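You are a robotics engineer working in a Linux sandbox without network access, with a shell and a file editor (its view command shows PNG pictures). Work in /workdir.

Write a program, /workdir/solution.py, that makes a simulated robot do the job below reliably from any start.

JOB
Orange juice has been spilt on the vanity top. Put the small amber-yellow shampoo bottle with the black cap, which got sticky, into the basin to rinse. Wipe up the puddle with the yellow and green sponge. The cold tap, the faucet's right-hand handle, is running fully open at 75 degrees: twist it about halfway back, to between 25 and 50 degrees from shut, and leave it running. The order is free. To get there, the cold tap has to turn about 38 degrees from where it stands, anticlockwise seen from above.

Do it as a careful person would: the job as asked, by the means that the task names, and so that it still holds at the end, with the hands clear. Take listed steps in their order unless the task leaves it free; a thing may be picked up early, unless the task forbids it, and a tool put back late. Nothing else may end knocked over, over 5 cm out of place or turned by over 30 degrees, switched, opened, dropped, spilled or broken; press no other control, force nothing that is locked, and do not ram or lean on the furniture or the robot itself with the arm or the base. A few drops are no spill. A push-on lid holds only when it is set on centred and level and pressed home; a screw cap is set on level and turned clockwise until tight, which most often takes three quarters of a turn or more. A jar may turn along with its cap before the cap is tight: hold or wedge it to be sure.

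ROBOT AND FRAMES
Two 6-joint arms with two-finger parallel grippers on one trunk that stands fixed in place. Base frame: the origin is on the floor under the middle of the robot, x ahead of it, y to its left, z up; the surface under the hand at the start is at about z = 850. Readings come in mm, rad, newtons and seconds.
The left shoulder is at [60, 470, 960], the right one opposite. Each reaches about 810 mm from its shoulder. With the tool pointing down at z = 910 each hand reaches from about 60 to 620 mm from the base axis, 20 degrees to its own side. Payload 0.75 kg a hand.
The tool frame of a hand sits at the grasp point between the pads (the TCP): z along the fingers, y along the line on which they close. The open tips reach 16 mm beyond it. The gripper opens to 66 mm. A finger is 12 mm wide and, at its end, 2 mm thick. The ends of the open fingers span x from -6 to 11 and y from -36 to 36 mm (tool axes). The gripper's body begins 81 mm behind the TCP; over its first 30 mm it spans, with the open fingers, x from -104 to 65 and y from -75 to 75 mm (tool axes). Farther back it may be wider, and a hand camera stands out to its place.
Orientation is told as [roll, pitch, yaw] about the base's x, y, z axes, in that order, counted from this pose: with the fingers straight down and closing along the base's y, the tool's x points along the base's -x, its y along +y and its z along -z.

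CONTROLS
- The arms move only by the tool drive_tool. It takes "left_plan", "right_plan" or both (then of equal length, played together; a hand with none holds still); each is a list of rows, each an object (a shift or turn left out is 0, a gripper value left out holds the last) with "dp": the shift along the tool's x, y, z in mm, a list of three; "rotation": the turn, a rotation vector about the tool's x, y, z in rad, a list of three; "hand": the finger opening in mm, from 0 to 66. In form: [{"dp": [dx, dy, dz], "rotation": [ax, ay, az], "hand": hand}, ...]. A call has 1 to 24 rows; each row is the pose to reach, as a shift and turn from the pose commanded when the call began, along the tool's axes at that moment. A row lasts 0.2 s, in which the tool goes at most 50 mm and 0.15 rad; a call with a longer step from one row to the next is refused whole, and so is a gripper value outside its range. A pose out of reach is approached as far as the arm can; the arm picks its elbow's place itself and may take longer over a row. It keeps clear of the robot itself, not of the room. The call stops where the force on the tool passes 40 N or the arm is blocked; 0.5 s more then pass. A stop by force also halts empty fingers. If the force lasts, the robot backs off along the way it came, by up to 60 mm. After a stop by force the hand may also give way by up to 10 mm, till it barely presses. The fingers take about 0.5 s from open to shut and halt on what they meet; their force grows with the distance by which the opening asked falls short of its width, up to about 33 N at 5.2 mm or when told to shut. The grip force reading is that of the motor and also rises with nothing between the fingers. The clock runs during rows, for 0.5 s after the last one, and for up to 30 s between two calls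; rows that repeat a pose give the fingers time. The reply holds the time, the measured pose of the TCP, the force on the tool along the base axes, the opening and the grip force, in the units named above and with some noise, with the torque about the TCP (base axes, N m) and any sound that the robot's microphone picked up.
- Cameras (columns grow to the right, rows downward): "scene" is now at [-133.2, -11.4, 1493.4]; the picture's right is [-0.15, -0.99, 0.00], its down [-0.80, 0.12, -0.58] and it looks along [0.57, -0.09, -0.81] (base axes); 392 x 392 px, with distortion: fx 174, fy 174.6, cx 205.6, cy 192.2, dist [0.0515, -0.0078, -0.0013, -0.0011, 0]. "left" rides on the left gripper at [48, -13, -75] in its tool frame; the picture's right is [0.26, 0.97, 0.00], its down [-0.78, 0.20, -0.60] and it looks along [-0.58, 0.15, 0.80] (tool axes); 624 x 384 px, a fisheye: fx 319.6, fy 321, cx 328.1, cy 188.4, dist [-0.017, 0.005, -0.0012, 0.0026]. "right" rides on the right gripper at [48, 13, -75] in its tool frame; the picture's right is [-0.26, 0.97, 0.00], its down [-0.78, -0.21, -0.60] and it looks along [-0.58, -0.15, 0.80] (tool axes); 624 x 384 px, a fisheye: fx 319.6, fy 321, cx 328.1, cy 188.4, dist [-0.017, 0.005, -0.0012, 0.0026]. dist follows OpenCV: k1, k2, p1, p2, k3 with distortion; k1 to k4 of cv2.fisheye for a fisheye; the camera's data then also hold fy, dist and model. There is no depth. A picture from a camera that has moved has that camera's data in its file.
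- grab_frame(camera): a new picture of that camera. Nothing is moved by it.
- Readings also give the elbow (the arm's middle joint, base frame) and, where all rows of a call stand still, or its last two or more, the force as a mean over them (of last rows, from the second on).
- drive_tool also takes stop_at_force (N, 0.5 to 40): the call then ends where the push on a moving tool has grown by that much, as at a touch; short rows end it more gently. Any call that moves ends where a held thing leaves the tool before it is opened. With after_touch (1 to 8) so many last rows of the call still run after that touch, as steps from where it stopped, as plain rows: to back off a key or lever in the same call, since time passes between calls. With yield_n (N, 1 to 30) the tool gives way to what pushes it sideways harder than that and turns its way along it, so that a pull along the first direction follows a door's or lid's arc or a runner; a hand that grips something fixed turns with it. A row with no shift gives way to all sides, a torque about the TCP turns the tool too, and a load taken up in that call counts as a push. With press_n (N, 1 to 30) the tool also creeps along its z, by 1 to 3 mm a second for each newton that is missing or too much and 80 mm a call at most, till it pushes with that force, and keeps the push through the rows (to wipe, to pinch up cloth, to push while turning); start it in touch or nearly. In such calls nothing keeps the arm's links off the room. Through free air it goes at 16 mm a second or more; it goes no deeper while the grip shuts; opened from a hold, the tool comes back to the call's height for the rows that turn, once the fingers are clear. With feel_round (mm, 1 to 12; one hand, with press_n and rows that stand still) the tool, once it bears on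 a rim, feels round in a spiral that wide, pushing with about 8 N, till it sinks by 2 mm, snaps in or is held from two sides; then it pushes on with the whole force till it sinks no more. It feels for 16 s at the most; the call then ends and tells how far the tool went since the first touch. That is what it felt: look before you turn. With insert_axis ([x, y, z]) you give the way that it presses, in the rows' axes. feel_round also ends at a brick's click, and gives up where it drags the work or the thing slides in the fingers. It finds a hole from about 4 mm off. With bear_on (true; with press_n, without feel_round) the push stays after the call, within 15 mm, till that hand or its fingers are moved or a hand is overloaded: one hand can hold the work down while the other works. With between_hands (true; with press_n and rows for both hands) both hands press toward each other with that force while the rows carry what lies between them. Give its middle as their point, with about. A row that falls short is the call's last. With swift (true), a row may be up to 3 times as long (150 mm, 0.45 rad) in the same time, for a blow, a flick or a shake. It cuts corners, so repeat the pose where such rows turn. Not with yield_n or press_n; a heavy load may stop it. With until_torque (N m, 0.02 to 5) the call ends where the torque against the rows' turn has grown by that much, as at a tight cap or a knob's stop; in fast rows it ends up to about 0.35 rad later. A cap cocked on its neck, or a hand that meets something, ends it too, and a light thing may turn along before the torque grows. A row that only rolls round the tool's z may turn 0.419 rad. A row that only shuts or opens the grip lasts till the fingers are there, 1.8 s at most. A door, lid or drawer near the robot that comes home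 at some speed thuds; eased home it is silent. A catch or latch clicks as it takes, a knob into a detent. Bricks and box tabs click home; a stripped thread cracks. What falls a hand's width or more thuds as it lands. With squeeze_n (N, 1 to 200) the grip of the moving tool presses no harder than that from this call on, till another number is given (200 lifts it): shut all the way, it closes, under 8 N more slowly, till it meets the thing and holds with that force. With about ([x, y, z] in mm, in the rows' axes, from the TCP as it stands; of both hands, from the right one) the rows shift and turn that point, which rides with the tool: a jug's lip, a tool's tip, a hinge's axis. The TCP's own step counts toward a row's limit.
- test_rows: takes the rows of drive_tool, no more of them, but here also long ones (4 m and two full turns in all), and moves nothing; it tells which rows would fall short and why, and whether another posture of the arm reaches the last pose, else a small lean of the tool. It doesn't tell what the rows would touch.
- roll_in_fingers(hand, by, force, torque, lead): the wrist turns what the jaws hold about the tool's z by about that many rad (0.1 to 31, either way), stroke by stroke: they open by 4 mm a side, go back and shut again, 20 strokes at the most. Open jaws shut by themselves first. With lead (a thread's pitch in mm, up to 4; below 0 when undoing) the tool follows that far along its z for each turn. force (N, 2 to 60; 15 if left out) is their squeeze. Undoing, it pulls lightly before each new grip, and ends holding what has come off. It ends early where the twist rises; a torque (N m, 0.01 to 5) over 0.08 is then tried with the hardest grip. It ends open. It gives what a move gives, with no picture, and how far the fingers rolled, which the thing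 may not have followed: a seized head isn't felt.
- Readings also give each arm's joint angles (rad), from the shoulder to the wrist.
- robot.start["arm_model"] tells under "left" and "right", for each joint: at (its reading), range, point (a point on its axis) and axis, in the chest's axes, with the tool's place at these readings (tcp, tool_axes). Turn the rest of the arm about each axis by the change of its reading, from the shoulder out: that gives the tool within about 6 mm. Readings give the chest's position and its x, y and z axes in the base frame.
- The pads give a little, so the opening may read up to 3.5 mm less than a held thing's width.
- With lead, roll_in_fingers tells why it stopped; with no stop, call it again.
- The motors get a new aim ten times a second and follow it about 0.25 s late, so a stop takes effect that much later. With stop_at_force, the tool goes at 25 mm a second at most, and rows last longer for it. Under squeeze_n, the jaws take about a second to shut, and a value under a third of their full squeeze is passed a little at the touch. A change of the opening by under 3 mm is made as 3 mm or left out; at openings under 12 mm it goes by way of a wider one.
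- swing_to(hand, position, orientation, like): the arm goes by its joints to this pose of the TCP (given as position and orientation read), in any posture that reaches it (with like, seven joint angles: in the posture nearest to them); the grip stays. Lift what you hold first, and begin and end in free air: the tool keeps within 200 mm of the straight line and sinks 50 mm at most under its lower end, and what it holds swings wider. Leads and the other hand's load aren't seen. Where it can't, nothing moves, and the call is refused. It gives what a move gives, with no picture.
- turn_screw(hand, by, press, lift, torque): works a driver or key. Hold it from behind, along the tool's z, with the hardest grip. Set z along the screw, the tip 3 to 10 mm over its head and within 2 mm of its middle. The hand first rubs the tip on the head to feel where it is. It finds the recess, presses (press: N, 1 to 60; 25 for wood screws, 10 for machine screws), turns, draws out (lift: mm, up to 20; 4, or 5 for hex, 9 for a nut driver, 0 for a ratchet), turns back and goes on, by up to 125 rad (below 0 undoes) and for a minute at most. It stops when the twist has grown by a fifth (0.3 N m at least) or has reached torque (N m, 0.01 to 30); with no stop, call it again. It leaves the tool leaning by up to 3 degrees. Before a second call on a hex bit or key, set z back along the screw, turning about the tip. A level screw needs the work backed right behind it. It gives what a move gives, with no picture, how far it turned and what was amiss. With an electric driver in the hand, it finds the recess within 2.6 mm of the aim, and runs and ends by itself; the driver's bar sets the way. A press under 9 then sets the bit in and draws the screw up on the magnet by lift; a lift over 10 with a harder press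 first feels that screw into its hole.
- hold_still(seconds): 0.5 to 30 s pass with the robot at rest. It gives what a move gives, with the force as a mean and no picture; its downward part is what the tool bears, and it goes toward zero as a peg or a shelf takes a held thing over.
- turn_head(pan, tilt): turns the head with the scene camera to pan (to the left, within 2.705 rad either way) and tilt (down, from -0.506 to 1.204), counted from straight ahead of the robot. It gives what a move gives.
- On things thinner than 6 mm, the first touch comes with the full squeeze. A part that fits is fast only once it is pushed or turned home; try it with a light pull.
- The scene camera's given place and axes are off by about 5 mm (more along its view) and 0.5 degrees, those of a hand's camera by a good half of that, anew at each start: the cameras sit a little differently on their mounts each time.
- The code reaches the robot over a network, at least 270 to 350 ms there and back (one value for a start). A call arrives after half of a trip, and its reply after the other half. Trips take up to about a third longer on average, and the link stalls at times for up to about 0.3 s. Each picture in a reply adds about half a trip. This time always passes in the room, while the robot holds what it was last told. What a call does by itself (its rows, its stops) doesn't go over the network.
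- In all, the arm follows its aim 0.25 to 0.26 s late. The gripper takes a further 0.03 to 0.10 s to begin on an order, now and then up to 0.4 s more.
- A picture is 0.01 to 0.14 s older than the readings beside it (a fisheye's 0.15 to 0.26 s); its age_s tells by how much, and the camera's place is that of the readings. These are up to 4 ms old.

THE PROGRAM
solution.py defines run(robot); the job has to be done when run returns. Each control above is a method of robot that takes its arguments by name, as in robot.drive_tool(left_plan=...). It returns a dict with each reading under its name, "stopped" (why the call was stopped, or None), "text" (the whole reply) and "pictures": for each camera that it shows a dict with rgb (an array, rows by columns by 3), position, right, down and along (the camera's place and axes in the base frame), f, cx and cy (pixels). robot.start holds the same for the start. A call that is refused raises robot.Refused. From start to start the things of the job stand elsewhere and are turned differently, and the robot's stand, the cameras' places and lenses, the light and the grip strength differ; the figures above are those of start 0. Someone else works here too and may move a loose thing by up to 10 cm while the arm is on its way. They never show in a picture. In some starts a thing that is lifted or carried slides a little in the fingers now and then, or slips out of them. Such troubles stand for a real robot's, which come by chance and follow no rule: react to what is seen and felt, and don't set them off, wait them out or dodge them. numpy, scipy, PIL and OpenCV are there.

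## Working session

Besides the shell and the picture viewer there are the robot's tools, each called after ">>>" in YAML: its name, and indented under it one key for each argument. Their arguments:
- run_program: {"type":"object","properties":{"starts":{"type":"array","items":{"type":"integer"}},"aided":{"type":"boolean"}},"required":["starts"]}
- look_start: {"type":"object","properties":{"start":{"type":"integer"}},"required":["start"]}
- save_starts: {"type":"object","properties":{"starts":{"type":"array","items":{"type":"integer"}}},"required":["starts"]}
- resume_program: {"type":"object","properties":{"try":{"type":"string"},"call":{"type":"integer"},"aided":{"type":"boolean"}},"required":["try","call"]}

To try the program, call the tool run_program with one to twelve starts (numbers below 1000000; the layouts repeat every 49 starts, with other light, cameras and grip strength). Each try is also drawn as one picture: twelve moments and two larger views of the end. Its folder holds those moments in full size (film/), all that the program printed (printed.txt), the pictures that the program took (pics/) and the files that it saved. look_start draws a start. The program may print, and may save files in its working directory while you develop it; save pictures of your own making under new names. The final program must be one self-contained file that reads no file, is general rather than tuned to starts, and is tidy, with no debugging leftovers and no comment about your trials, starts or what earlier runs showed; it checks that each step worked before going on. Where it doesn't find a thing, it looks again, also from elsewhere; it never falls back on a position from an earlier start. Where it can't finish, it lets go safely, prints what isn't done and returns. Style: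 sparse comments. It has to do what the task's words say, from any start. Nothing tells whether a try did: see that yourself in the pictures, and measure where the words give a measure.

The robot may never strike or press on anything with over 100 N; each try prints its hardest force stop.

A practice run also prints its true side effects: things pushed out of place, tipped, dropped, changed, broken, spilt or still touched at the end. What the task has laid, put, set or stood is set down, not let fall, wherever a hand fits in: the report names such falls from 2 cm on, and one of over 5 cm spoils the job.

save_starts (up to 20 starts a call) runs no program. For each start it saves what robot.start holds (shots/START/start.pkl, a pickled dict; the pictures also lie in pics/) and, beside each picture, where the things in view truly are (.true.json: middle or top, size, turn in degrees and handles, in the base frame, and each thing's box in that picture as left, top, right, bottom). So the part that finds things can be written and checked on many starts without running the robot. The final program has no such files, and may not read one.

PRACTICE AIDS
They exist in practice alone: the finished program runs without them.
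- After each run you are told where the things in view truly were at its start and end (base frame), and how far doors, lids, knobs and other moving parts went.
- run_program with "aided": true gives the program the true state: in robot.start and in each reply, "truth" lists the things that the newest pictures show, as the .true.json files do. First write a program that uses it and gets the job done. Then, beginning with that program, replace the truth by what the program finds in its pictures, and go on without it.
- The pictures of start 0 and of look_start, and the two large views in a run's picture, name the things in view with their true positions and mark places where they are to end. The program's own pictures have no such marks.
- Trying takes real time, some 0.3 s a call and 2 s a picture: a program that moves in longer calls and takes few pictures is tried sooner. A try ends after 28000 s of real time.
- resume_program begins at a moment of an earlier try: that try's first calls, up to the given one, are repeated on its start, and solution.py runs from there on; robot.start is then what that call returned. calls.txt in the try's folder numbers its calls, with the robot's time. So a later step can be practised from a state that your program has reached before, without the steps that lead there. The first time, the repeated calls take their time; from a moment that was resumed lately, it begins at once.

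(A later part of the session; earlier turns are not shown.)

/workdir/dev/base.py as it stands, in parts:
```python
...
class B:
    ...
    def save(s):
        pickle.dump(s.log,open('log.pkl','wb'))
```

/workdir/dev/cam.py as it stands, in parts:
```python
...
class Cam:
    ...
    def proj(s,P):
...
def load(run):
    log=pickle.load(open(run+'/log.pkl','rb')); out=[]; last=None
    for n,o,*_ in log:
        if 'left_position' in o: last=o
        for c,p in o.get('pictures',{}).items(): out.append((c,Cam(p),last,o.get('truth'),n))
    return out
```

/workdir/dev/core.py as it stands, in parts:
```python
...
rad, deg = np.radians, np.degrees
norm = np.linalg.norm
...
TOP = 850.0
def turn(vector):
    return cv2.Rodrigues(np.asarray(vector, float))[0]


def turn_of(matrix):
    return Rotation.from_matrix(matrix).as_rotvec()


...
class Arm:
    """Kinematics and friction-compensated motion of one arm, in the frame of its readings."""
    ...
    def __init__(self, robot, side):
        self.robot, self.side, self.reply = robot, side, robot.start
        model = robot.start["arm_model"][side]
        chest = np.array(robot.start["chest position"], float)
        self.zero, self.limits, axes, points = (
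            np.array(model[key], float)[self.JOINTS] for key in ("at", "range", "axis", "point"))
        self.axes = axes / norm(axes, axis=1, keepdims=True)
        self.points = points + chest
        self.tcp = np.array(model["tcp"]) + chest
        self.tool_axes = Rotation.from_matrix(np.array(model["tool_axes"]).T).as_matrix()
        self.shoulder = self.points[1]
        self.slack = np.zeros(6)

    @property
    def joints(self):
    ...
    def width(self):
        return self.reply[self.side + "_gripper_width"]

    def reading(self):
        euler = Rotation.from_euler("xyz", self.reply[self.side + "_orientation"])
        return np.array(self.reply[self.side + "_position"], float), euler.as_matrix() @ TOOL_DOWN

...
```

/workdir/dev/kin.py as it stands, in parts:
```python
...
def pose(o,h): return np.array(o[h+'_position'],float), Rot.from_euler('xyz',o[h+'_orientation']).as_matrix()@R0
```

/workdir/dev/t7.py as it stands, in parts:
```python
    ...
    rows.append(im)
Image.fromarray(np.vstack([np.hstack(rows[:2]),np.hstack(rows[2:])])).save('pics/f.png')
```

View /workdir/pics/m.png

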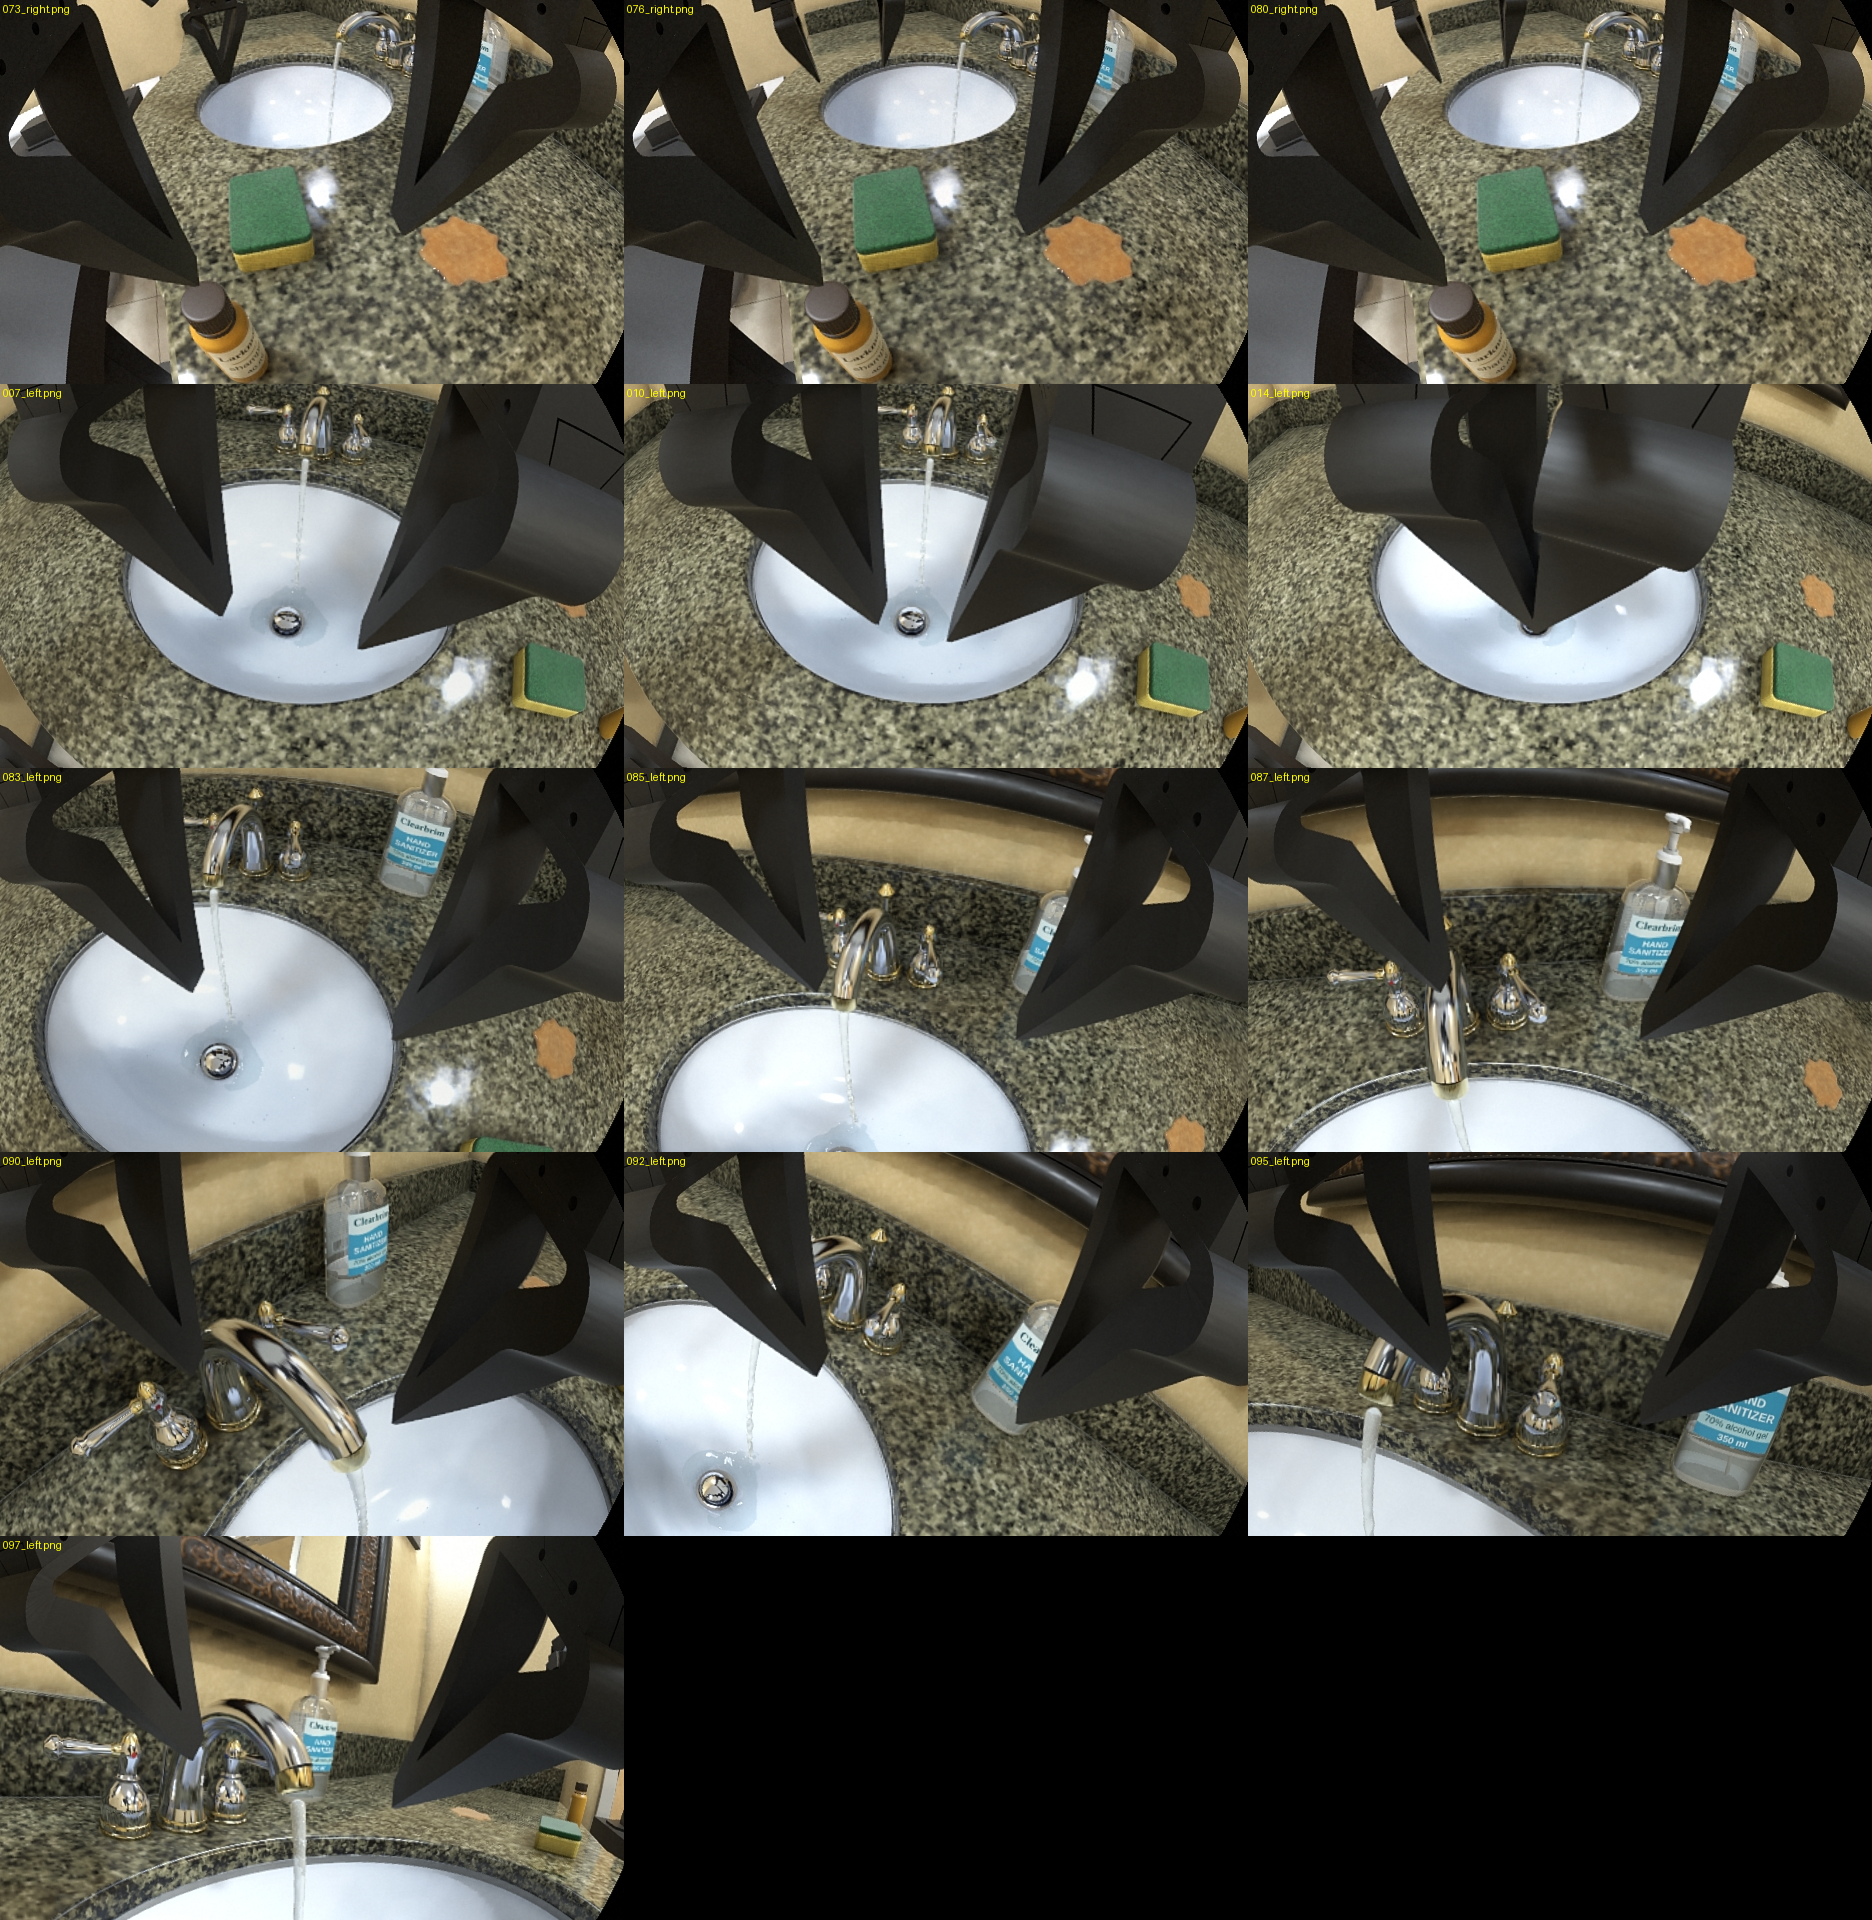

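```bash
cd /workdir; cat > dev/t9.py <<'E'
import sys; sys.path.insert(0,'dev')
from cam import *
from kin import *
from scipy.optimize import minimize
from scipy.ndimage import map_coordinates
from PIL import Image
np.set_printoptions(precision=2,suppress=True,linewidth=220)
L=load('runs/007_start4')
V=[]
for l in L[1:11]:
    h=l[0]; c=l[1]
    p,R=pose(l[2],h); c.p=R.T@(c.p-p); c.R=R.T@c.R; w=l[2][h+'_gripper_width']
    print(h,w,c.p)
    if w>10: V.append((h,w,c,np.log(cv2.cvtColor(c.rgb,cv2.COLOR_RGB2GRAY).astype(np.float32)+20)))
def edges(m,s,w):
    x0,x1,b,c1,c2,t0=m; y=s*w/2
    return [((x0-b,y,-9),(x0,y,16)),((x0,y,16),(x1,y,16)),((x1,y+s*t0,16),(x1+c1,y+s*c2,-9))]
def score(z,sig):
    tot=0
    for h,w,c,g in V:
        g=cv2.GaussianBlur(g,(0,0),sig) if (id(c),sig) not in C else C[id(c),sig]; C[id(c),sig]=g
        off=z[6:9] if h=='left' else z[9:12]
        for s in (-1,1):
            cen=c.proj(np.array([0,s*(w/2+3),0])-off)
            for a,b in edges(z[:6],s,w):
                P=np.linspace(a,b,24)[2:-2]-off; u=c.proj(P); t=u[-1]-u[0]; n=np.array([t[1],-t[0]])/np.linalg.norm(t); n*=np.sign(n@(u.mean(0)-cen))
                tot+=np.mean(map_coordinates(g,(u+n*sig).T[::-1],order=1)-map_coordinates(g,(u-n*sig).T[::-1],order=1))
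    return -tot+1e-3*(z[6:]**2).sum()
C={}
z=np.array([-5,5,6,4,9,0.5,0,0,0,0,0,0.])
for sig in (8,4,2,1.2):
    r=minimize(score,z,args=(sig,),method='Powell',options=dict(xtol=1e-2,ftol=1e-4)); z=r.x; print(sig,r.fun,z)
ims=[]
for h,w,c,g in V[2:]:
    im=cv2.resize(np.clip((c.rgb/200)**.6*255,0,255).astype(np.uint8)[80:280,180:480],None,fx=2,fy=2)
    off=z[6:9] if h=='left' else z[9:12]
    for s in (-1,1):
        for a,b in edges(z[:6],s,w):
            for u in (c.proj(np.linspace(a,b,8)-off)-[180,80]+.5)*2-.5: cv2.circle(im,(round(u[0]),round(u[1])),1,(255,0,0),-1)
    ims.append(im)
Image.fromarray(np.vstack([np.hstack(ims[:3]),np.hstack(ims[3:6])])).save('pics/f.png')
E
python3 dev/t9.py
```

```text
right 66.0 [ 46.87  14.36 -74.29]
left 66.0 [ 47.32 -12.88 -74.42]
right 66.0 [ 47.15  12.85 -74.33]
left 66.0 [ 47.35 -12.36 -74.38]
left 44.1 [ 47.35 -13.03 -74.54]
right 44.1 [ 46.63  14.4  -74.15]
left 21.9 [ 47.65 -13.03 -74.73]
right 21.9 [ 46.73  14.5  -74.15]
left 0.0 [ 47.65 -12.93 -74.73]
right 0.0 [ 46.63  14.5  -74.15]
8 -29.796580920233946 [-0.38  5.39  3.68 10.1  11.01 10.53  4.95 -0.79  3.1   1.57 -0.77  2.05]
4 -27.442902628912822 [-3.19  4.61  4.52  7.46 11.34  5.38  2.17 -0.99  1.75 -1.79 -0.88  1.95]
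2 -24.088819686449952 [-3.76  4.66  4.21  7.29 10.88  5.11  1.93 -1.05  1.76 -2.07 -0.91  1.78]
1.2 -20.920567388247374 [-3.97  4.86  4.71  6.42 11.27  3.59  1.43 -1.    1.88 -2.54 -0.99  1.85]
```

View /workdir/pics/f.png

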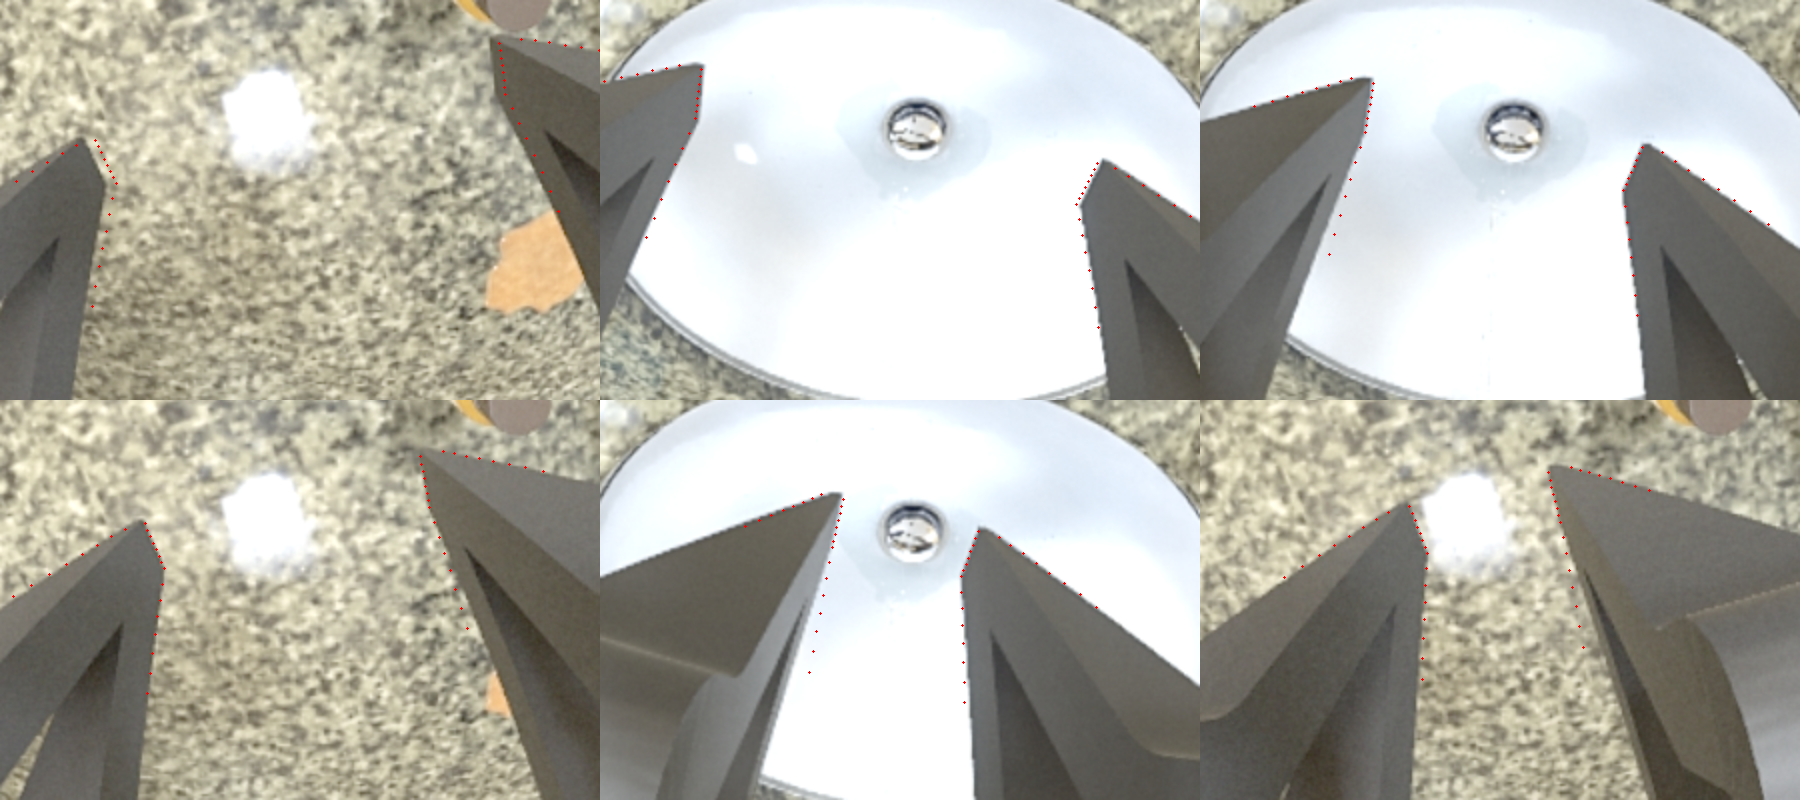

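```bash
cd /workdir; python3 - <<'E'
s=open('dev/t9.py').read()
s=s.replace("c.R=R.T@c.R; w=","c.R=R.T@c.R; c.p=O.setdefault(h,c.p); w=").replace("V=[]\n","V=[];O={}\n")
s=s.replace("x0,x1,b,c1,c2,t0=m;","x0,x1,b,c1,c2,t0,by,gap=m; w=w+gap;").replace("((x0-b,y,-9)","((x0-b,y+s*by,-9)")
s=s.replace("z[6:9]","z[8:11]").replace("z[9:12]","z[11:14]").replace("z[:6]","z[:8]").replace("z[6:]","z[8:]")
s=s.replace("[-5,5,6,4,9,0.5,0,0,0,0,0,0.]","[-4.5,4.5,5,6,11,2,1,0,1.4,-1,1.9,-2.5,-1,1.8]").replace("(8,4,2,1.2)","(2,1.2,1.2)")
open('dev/t9.py','w').write(s)
E
python3 dev/t9.py | tail -3
```

```text
2 -27.6783355517922 [-4.79  4.93  9.08  5.6  11.94  2.24  2.63  0.21  1.2  -1.04  1.49 -2.9  -0.81  1.5 ]
1.2 -26.16825724406435 [-4.61  4.98  8.97  5.51 12.01  2.34  2.43  0.18  1.18 -1.03  1.6  -2.94 -0.82  1.58]
1.2 -26.174028718414174 [-4.64  4.98  8.85  5.51 12.01  2.32  2.41  0.17  1.18 -1.02  1.61 -2.94 -0.83  1.6 ]
```

View /workdir/pics/f.png

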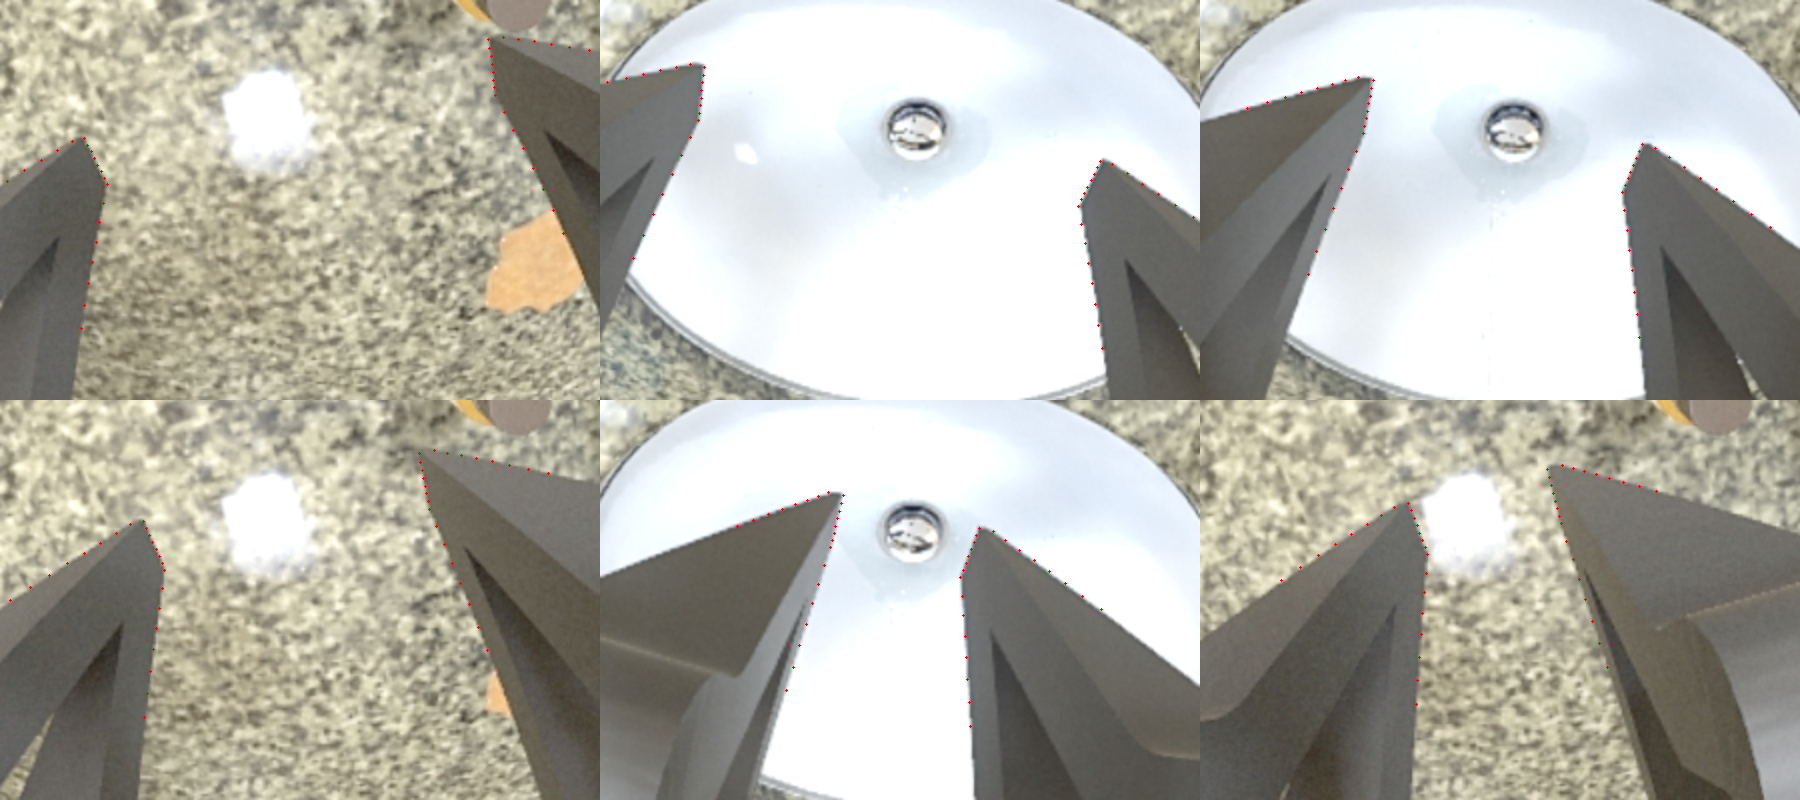

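```bash
cd /workdir; cat > dev/vision.py <<'E'


class View:
    """A picture with its lens and its camera's pose."""

    def __init__(self, picture):
        self.rgb = np.ascontiguousarray(picture["rgb"])
        self.gray = cv2.cvtColor(self.rgb, cv2.COLOR_RGB2GRAY)
        self.p = np.array(picture["position"], float)
        self.R = Rotation.from_matrix(np.array([picture[k] for k in ("right", "down", "along")]).T).as_matrix()
        self.K = np.array([[picture["f"], 0, picture["cx"]], [0, picture["fy"], picture["cy"]], [0, 0, 1.0]])
        self.dist = np.array(picture["dist"], float)
        self.fisheye = picture["model"] == "fisheye"

    def pixels(self, points):
        return self.lens((np.asarray(points, float) - self.p) @ self.R)

    def lens(self, local):
        x, y, z = np.moveaxis(local, -1, 0)
        k = self.dist
        if self.fisheye:
            r = np.hypot(x, y) + 1e-9
            t = np.arctan2(r, z)
            gain = t * np.polyval([k[3], k[2], k[1], k[0], 1], t * t) / r
            a, b = x * gain, y * gain
        else:
            x, y = x / np.maximum(z, 1e-3), y / np.maximum(z, 1e-3)
            r2 = np.minimum(x * x + y * y, 4)
            gain = np.polyval([k[4], k[1], k[0], 1], r2)
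            a = x * gain + 2 * k[2] * x * y + k[3] * (r2 + 2 * x * x)
            b = y * gain + 2 * k[3] * x * y + k[2] * (r2 + 2 * y * y)
        return np.stack([a * self.K[0, 0] + self.K[0, 2], b * self.K[1, 1] + self.K[1, 2]], -1)

    def rays(self, pixels):
        undistort = cv2.fisheye.undistortPoints if self.fisheye else cv2.undistortPoints
        flat = undistort(np.asarray(pixels, float).reshape(-1, 1, 2), self.K, self.dist).reshape(-1, 2)
        rays = np.c_[flat, np.ones(len(flat))] @ self.R.T
        return rays / norm(rays, axis=1, keepdims=True)

    def on_level(self, pixels, z):
        rays = self.rays(pixels)
        return self.p + rays * ((z - self.p[2]) / np.minimum(rays[:, 2:], -1e-3))

    def sample(self, image, points):
        return lookup(image, self.pixels(points))


def lookup(image, pixels, mode=cv2.INTER_LINEAR):
    """Values of an image at an array of pixels; zero outside it."""
    flat = np.clip(pixels, -9, 9999).astype(np.float32).reshape(-1, 2)
    padded = np.resize(flat, (-(-len(flat) // 512), 512, 2))
    values = cv2.remap(image, padded, None, mode).reshape((-1,) + image.shape[2:])
    return values[:len(flat)].reshape(pixels.shape[:-1] + image.shape[2:])


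def level_grid(low, high, step, z=TOP):
    x, y = np.meshgrid(np.arange(low[0], high[0], step), np.arange(low[1], high[1], step), indexing="ij")
    return np.stack([x, y, np.full(x.shape, z)], -1)


def mount_offset(views, offset, axes):
    """Where a hand camera sits in its tool frame, from the outline of the open fingertips."""
    shade = np.mean([np.log(view.gray.astype(np.float32) + 20) for view in views], 0)
    edges = [((-13.5, 35.5, -9), (-4.6, 33.1, 16)), ((-4.6, 33.1, 16), (5, 33.1, 16)), ((5, 35.4, 16), (10.5, 45.1, -9))]
    points, normals = [], []
    for side in (-1, 1):
        inside = views[0].lens((np.array([0, 36 * side, 0]) - offset) @ axes)
        for a, b in edges:
            edge = np.linspace(a, b, 20)[2:-2] * [1, side, 1]
            pixels = views[0].lens((edge - offset) @ axes)
            normal = (pixels[-1] - pixels[0])[::-1] * [1, -1]
            normal *= np.sign(normal @ (pixels.mean(0) - inside)) / norm(normal)
            points.append(edge)
            normals.append(np.tile(normal, (len(edge), 1)))
    points, normals = np.vstack(points), np.vstack(normals)
    for step, count, blur in ((1.5, 6, 3.0), (0.5, 4, 1.5), (0.2, 3, 1.0)):
        tries = offset + step * (np.indices((2 * count + 1,) * 3).reshape(3, -1).T - count)
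        pixels = views[0].lens((points - tries[:, None]) @ axes)
        soft = cv2.GaussianBlur(shade, (0, 0), blur)
        contrast = lookup(soft, pixels + normals * blur) - lookup(soft, pixels - normals * blur)
        offset = tries[np.argmax(contrast.mean(1))]
    return offset


class Survey:
    """Finds the true pose of each hand picture by matching the grain of the stone top between pictures."""

    def __init__(self, robot, arms):
        self.robot, self.arms = robot, arms
        self.views, self.links = [], []
        self.sift = cv2.SIFT_create(2000, contrastThreshold=0.025)
        for arm in arms:
            view, (p, R) = View(robot.start["pictures"][arm.side]), arm.reading()
            arm.lens_axes = R.T @ view.R
            arm.lens_given = arm.lens_place = R.T @ (view.p - p)
        for arm in arms:
            self.add(arm, robot.start["pictures"][arm.side])

    def look(self, arm):
        return self.add(arm, self.robot.grab_frame(camera=arm.side)["pictures"][arm.side])

    def add(self, arm, picture):
        view = View(picture)
        view.arm, view.width, view.joints = arm, arm.width, arm.joints
        view.read_R = view.R @ arm.lens_axes.T
        view.read_p = view.p - view.read_R @ arm.lens_given
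        view.shift, view.twist = arm.shift.copy(), arm.twist.copy()
        self.place(view)
        self.describe(view)
        others = sorted((v for v in self.views if v.matched or not self.links),
                        key=lambda v: norm(v.p - view.p) + 250 * norm(v.R[:, 2] - view.R[:, 2]))
        links = [link for link in (self.match(view, other) for other in others[:5]) if link]
        self.views.append(view)
        self.links += links
        view.matched = bool(links)
        for link in links:
            link[1].matched = True
        if links:
            self.adjust([view], links)
        return view

    @staticmethod
    def place(view):
        view.tool_p, view.tool_R = view.read_p + view.shift, view.twist @ view.read_R
        view.p = view.tool_p + view.tool_R @ view.arm.lens_place
        view.R = view.tool_R @ view.arm.lens_axes

    def describe(self, view):
        height = max(view.p[2] - TOP, 40)
        step, span = max(0.7, height / 250), min(520, 2 * height + 110)
        low = np.maximum(view.p[:2] - span, [150, -900])
        grid = level_grid(low, np.maximum(view.p[:2] + span, low + 50), step)
        pixels = view.pixels(grid)
        inside = cv2.erode(lookup(np.ones_like(view.gray), pixels), np.ones((9, 9)))
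        keys, view.marks = self.sift.detectAndCompute(lookup(view.gray, pixels, cv2.INTER_CUBIC), inside)
        spots = low + step * np.array([key.pt[::-1] for key in keys]).reshape(-1, 2)
        local = (np.c_[spots, np.full(len(spots), TOP)] - view.p) @ view.R
        view.mark_rays = local / norm(local, axis=1, keepdims=True)

    @staticmethod
    def hits(view, local):
        """Points of the top along rays, their slopes by the view's shift and twist, and their scatter."""
        rays = local @ view.R.T
        rays[:, 2] = np.minimum(rays[:, 2], -0.02)
        length = (TOP - view.p[2]) / rays[:, 2]
        points = view.p + rays * length[:, None]
        slide = np.concatenate([np.tile(np.eye(2), (len(rays), 1, 1)), -(rays[:, :2] / rays[:, 2:])[..., None]], 2)
        swing = np.cross((points - view.tool_p)[:, None], slide)
        return points[:, :2], np.concatenate([slide, swing], 2), np.abs(length) / np.sqrt(-rays[:, 2]) / 450

    def match(self, a, b):
        if min(len(a.mark_rays), len(b.mark_rays)) < 30:
            return None
        pairs = np.array([(m.queryIdx, m.trainIdx) for m, second in cv2.BFMatcher().knnMatch(a.marks, b.marks, k=2)
                          if m.distance < 0.85 * second.distance], int).reshape(-1, 2)
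        rays_a, rays_b = a.mark_rays[pairs[:, 0]], b.mark_rays[pairs[:, 1]]
        at_a, at_b = self.hits(a, rays_a)[0], self.hits(b, rays_b)[0]
        near = np.flatnonzero(norm(at_a - at_b, axis=1) < 110)
        if len(near) < 25:
            return None
        _, fits = cv2.findHomography(at_a[near], at_b[near], cv2.USAC_MAGSAC, 2.5)
        good = near[fits.ravel() > 0] if fits is not None else []
        if len(good) < 25:
            return None
        return a, b, rays_a[good], rays_b[good]

    def adjust(self, views, links):
        slot = {id(view): np.arange(6 * i, 6 * i + 6) for i, view in enumerate(views)}
        trust = np.tile(1 / np.array([4, 4, 4, 0.06, 0.06, 0.06]) ** 2, len(views))
        for spread in (20, 8, 3, 1.5, 1, 1):
            H = np.diag(trust)
            g = trust * np.concatenate([np.r_[view.shift, turn_of(view.twist)] for view in views])
            for a, b, rays_a, rays_b in links:
                some = slice(None, None, max(1, len(rays_a) // 120))
                (at_a, Ja, sa), (at_b, Jb, sb) = self.hits(a, rays_a[some]), self.hits(b, rays_b[some])
                scatter = np.hypot(sa, sb)[:, None]
                error = (at_a - at_b) / scatter
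                J = np.concatenate([Ja, -Jb], 2) / scatter[..., None]
                J[:, :, [2, 8]] -= error[..., None] / (a.p[2] + b.p[2] - 2 * TOP)
                weight = 0.5 / np.sqrt(1 + (error ** 2).sum(1, keepdims=True) / spread ** 2)
                free = np.repeat([id(a) in slot, id(b) in slot], 6)
                J = (J * weight[..., None]).reshape(-1, 12)[:, free]
                at = np.concatenate([slot[id(view)] for view in (a, b) if id(view) in slot])
                H[np.ix_(at, at)] += J.T @ J
                g[at] += J.T @ (error * weight).ravel()
            for view, step in zip(views, -np.linalg.solve(H, g).reshape(-1, 6)):
                view.shift, view.twist = view.shift + step[:3], turn(step[3:]) @ view.twist
                self.place(view)
        for view in views:
            if view.matched:
                view.arm.shift, view.arm.twist = view.shift, view.twist

    def calibrate(self):
        for arm in self.arms:
            views = [view for view in self.views if view.arm is arm and view.width > 64]
            arm.lens_place = mount_offset(views, arm.lens_given, arm.lens_axes)
        for view in self.views:
            self.place(view)
        self.adjust(self.views, self.links)
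E
python3 - <<'E'
s=open('/workdir/dev/core.py').read()
s=s.replace("        self.slack = np.zeros(6)\n","        self.slack = np.zeros(6)\n        self.shift, self.twist = np.zeros(3), np.eye(3)\n")
open('/workdir/dev/core.py','w').write(s)
E
cat > dev/lib.py <<'E'
import pickle, numpy as np, json, time, sys
from PIL import Image
np.set_printoptions(precision=1,suppress=True,linewidth=220)
class Fake:
    def __init__(s,st): s.start=st
def replay(run,upto=None,calib=6):
    log=pickle.load(open(run+'/log.pkl','rb')); r=Fake(log[0][1])
    A={h:Arm(r,h) for h in('left','right')}; S=Survey(r,list(A.values()))
    for n,o,*k in log[1:upto]:
        if 'left_position' in o:
            for a in A.values(): a.reply=o
        for c,p in o.get('pictures',{}).items():
            if c in A:
                S.add(A[c],p)
                if len(S.views)==calib: S.calibrate()
    return S,A,log
E
cat > dev/u1.py <<'E'
out=[]
for s in range(30):
    r=Fake(pickle.load(open(f'shots/{s}/start.pkl','rb')))
    row=[]
    for h in('left','right'):
        a=Arm(r,h); v=View(r.start['pictures'][h]); p,R=a.reading(); o=R.T@(v.p-p); ax=R.T@v.R
        m=mount_offset([v],o,ax); row+=[*(o-[48,-13 if h=='left' else 13,-75]),*(m-o)]
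    out.append(row); print(s,np.array(row))
print(np.mean(out,0),np.std(out,0))
E
cat dev/core.py dev/vision.py dev/lib.py dev/u1.py > /tmp/u.py; time python3 /tmp/u.py
```

```text
0 [-0.3 -0.3  0.3 -4.7 -0.8  2.6 -1.2  1.5  1.  -0.5 -1.  -1.5]
1 [-0.4 -0.1  0.6 -3.7 -0.5 -3.8 -0.8  1.6  1.  -2.8 -0.5  2.3]
2 [-0.5 -0.2  0.4 -7.5  1.   5.  -1.2  1.6  1.  -2.2 -3.2  0.6]
3 [-0.4  0.2  0.8 -1.8  2.   2.5 -1.3  1.4  0.8 -0.3 -2.  -0.4]
4 [-0.7  0.1  0.6  1.2 -1.   1.6 -1.1  1.4  0.7 -2.8 -0.8  1.6]
5 [-0.5 -0.4  0.5 -4.   1.2 -0.1 -1.1  1.2  0.5 -5.3 -4.3  1.5]
6 [-0.4 -0.   0.3 -3.3 -2.  -0.5 -1.1  1.5  0.7 -2.2 -1.   2.5]
7 [-0.3 -0.1  0.5 -1.8 -0.2  3.6 -1.6  1.4  0.8 -2.2 -2.8 -3.8]
8 [-0.3  0.   0.6 -3.   0.8  0.3  0.3  1.8  2.  -4.5  0.2 -8.2]
9 [-0.4 -0.3  0.5 -2.   0.8  0.7 -1.1  1.4  0.9 -3.7 -4.8 -1.6]
10 [-0.5  0.1  0.4 -0.5 -0.8 -1.6 -1.6  1.6  0.7 -1.5 -0.3  1.8]
11 [-0.6  0.   0.5 -3.7  0.5  0.2 -1.3  1.4  0.7  2.8 -1.8 -1.3]
12 [-0.4  0.1  0.8 -6.7 -0.5  3.9 -1.1  1.6  0.7 -2.5  0.3 -0.8]
13 [-0.5 -0.4  0.6 -3.7 -0.8  0.6 -1.5  1.5  0.5 -1.3  1.8 -1.5]
14 [-0.5 -0.6  0.6  1.  -0.5 -5.8 -1.2  1.5  1.2  0.2 -0.2 -1.5]
15 [-0.4 -0.2  0.7 -2.6  3.3  0.1 -1.4  1.4  0.8 -3.5 -2.7 -2. ]
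16 [-0.5 -0.4  0.7 -5.2  0.2 -2.6 -1.3  1.6  0.5 -1.5 -3.2 -2.5]
17 [-0.3 -0.2  0.4 -5.7  3.   3.4 -1.3  1.3  0.7 -0.5  1.5 -2.3]
18 [-0.5 -0.3  0.6  1.7 -0.7 -3.  -1.4  1.4  1.1 -1.3 -2.5 -0.5]
19 [-0.5 -0.2  0.5 -6.7 -2.3  3.4 -1.3  1.3  0.7 -4.7  2.2 -1.5]
20 [-0.6  0.3  0.5 -3.5  1.8 -0.8 -1.   1.5  0.8  2.5 -4.  -4.5]
21 [-0.5 -0.   0.3 -5.7  0.2 -2.4 -1.   1.5  0.8 -1.2 -2.3 -3.1]
22 [-0.3 -0.3  0.5 -4.5  1.3 -2.7 -1.1  1.4  0.7  1.5 -2.  -0.5]
23 [-0.3  0.2  0.4 -4.5  2.5  0.2 -1.1  1.7  0.7  0.  -1.3  1.1]
24 [-0.5 -0.4  0.7 -1.3 -0.7  0.1 -1.3  1.3  0.9 -1.8 -2.3  0.3]
25 [-0.4 -0.3  0.8 -1.  -0.2 -1.2 -1.2  1.4  0.5 -3.3  0.2 -1.9]
26 [-0.5 -0.1  0.6 -2.4  3.2  1.9 -1.1  1.1  0.9 -1.7  0.  -2.3]
27 [-0.2  0.   0.6 -7.   2.2  3.7 -1.3  1.4  0.9 -3.2 -0.5 -3.1]
28 [-0.2  0.2  0.5 -8.  -0.2  3.3 -0.9  1.5  0.9  1.5 -0.5 -3.8]
29 [-0.7  0.   0.4 -0.7 -0.3 -3.6 -1.3  1.7  0.7 -3.5  0.2  0.3]
[-0.4 -0.1  0.5 -3.4  0.4  0.3 -1.2  1.5  0.8 -1.6 -1.3 -1.2] [0.1 0.2 0.1 2.5 1.5 2.7 0.3 0.1 0.3 2.  1.7 2.2]
real	0m1.490s
user	0m1.375s
sys	0m0.316s
```

```bash
cd /workdir; sed -i 's/edges = \[((-13.5, 35.5, -9), (-4.6, 33.1, 16)), ((-4.6, 33.1, 16), (5, 33.1, 16)), ((5, 35.4, 16), (10.5, 45.1, -9))\]/edges = [((-11, 35.5, -9), (-2.1, 33.1, 16)), ((-2.1, 33.1, 16), (7.5, 33.1, 16)), ((7.5, 35.4, 16), (13, 45.1, -9))]/' dev/vision.py
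cat > dev/u2.py <<'E'
t=time.time()
S,A,log=replay('runs/007_start4',calib=16)
print(time.time()-t)
for i,v in enumerate(S.views):
    print(i,v.arm.side,v.read_p,v.shift,deg(turn_of(v.twist)),v.matched,[len(l[2]) for l in S.links if l[0] is v])
ims=[]
for i in (13,14,15,16,18,19):
    v=S.views[i]
    c=v.pixels(np.array([715,255,905.])); x0=int(np.clip(c[0]-150,0,324)); y0=int(np.clip(c[1]-100,0,184))
    im=cv2.resize(v.rgb[y0:y0+200,x0:x0+300],None,fx=3,fy=3,interpolation=cv2.INTER_CUBIC)
    for P in [(745,217,850),(745,217,917),(699,205,917),(745,328,850),(745,328,917),(745,376,917),(774,278,949)]:
        u=(v.pixels(np.array(P,float))-[x0,y0]+.5)*3-.5; cv2.circle(im,(round(u[0]),round(u[1])),3,(255,0,0),-1)
    print(i,x0,y0)
    ims.append(im[::-1,::-1])
Image.fromarray(np.vstack([np.hstack(ims[i:i+2]) for i in (0,2,4)])).save('pics/f.png')
pickle.dump([(v.p,v.R,v.K,v.dist) for v in S.views],open('/tmp/v.pkl','wb'))
E
cat > dev/go.sh <<'E'
#!/bin/bash
cd /workdir; f=$1; shift; cat dev/core.py dev/vision.py $(ls dev/find.py dev/job.py 2>/dev/null) dev/lib.py $f > /tmp/u_$$.py; python3 /tmp/u_$$.py "$@"
E
chmod +x dev/go.sh; dev/go.sh dev/u2.py
```

```text
6.178853750228882
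0 left [ 320.1  152.5 1033.2] [-0.7 -1.  -0. ] [-1.5  0.2 -1.2] True []
1 right [ 330.4 -128.2 1031.7] [-0.1 -1.5  0.9] [ 2.3  2.5 -2. ] True [256]
2 right [ 329.4 -250.5 1059.8] [ 0.1  1.2 -0. ] [ 3.  2. -2.] True [609, 161]
3 left [ 329.5  219.6 1060. ] [-0.4 -1.1  0.1] [-1.5  0.  -1.2] True [630, 211, 159]
4 left [ 329.   220.1 1060.2] [-0.6 -0.9 -0.2] [-1.5  0.  -1.2] True [1052, 620, 248, 164]
5 right [ 328.7 -250.8 1059.4] [-0.   1.   0.1] [ 3.  2. -2.] True [1062, 606, 159, 155, 157]
6 left [ 328.2  221.  1060.2] [-0.6 -1.1 -0.3] [-1.5  0.  -1.2] True [1119, 1003, 598, 289, 185]
7 right [ 328.7 -250.8 1059.4] [-0.   0.9  0.1] [ 3.  2. -2.] True [1149, 899, 572, 135, 137]
8 left [ 328.2  221.  1060.2] [-0.6 -1.1 -0.3] [-1.5  0.  -1.2] True [1247, 1075, 936, 594, 367]
9 right [ 328.8 -251.  1059.4] [-0.   0.9  0.1] [ 3.  2. -2.] True [994, 869, 737, 544, 220]
10 right [ 399.8 -199.8  999.7] [1.3 0.1 2.3] [ 3.4  2.6 -2.4] True [197, 155, 232, 346, 312]
11 right [ 399.8 -199.8  999.8] [1.3 0.1 2.2] [ 3.4  2.6 -2.4] True [1457, 200, 147, 232, 365]
12 right [ 399.8 -199.8  999.8] [1.4 0.1 2.2] [ 3.4  2.6 -2.4] True [1487, 1472, 200, 158, 230]
13 left [ 448.   148.6 1052. ] [-0.   0.4 -0.3] [-1.5 -0.  -1.4] True [165, 251, 209, 312, 310]
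14 left [ 518.4  192.2 1086.2] [-0.5  0.9 -0.6] [-1.1 -0.2 -1.6] True [245, 51, 37, 153, 52]
15 left [ 580.2  230.4 1049.8] [-0.5  1.1 -0.2] [-1.  -0.5 -1.4] True [394, 210, 87, 76, 201]
16 left [ 624.7  296.2 1011.3] [ 0.1  0.5 -1.3] [-0.9 -0.1 -1.5] True [150, 40, 38]
17 left [ 556.5  116.9 1038.4] [-0.3  1.2  0.1] [-0.8 -0.4 -1.4] True [243, 133, 152, 91, 47]
18 left [599.8 180.3 973.9] [-1.3  1.3 -0.8] [-0.3  0.2 -1.2] True [286, 113, 134, 80, 37]
19 left [559.2 352.6 957.7] [0.5 2.5 0.1] [ 0.  -1.4  0. ] True [93, 102, 46]
13 212 184
14 205 98
15 250 51
16 215 65
18 229 52
19 253 45
```

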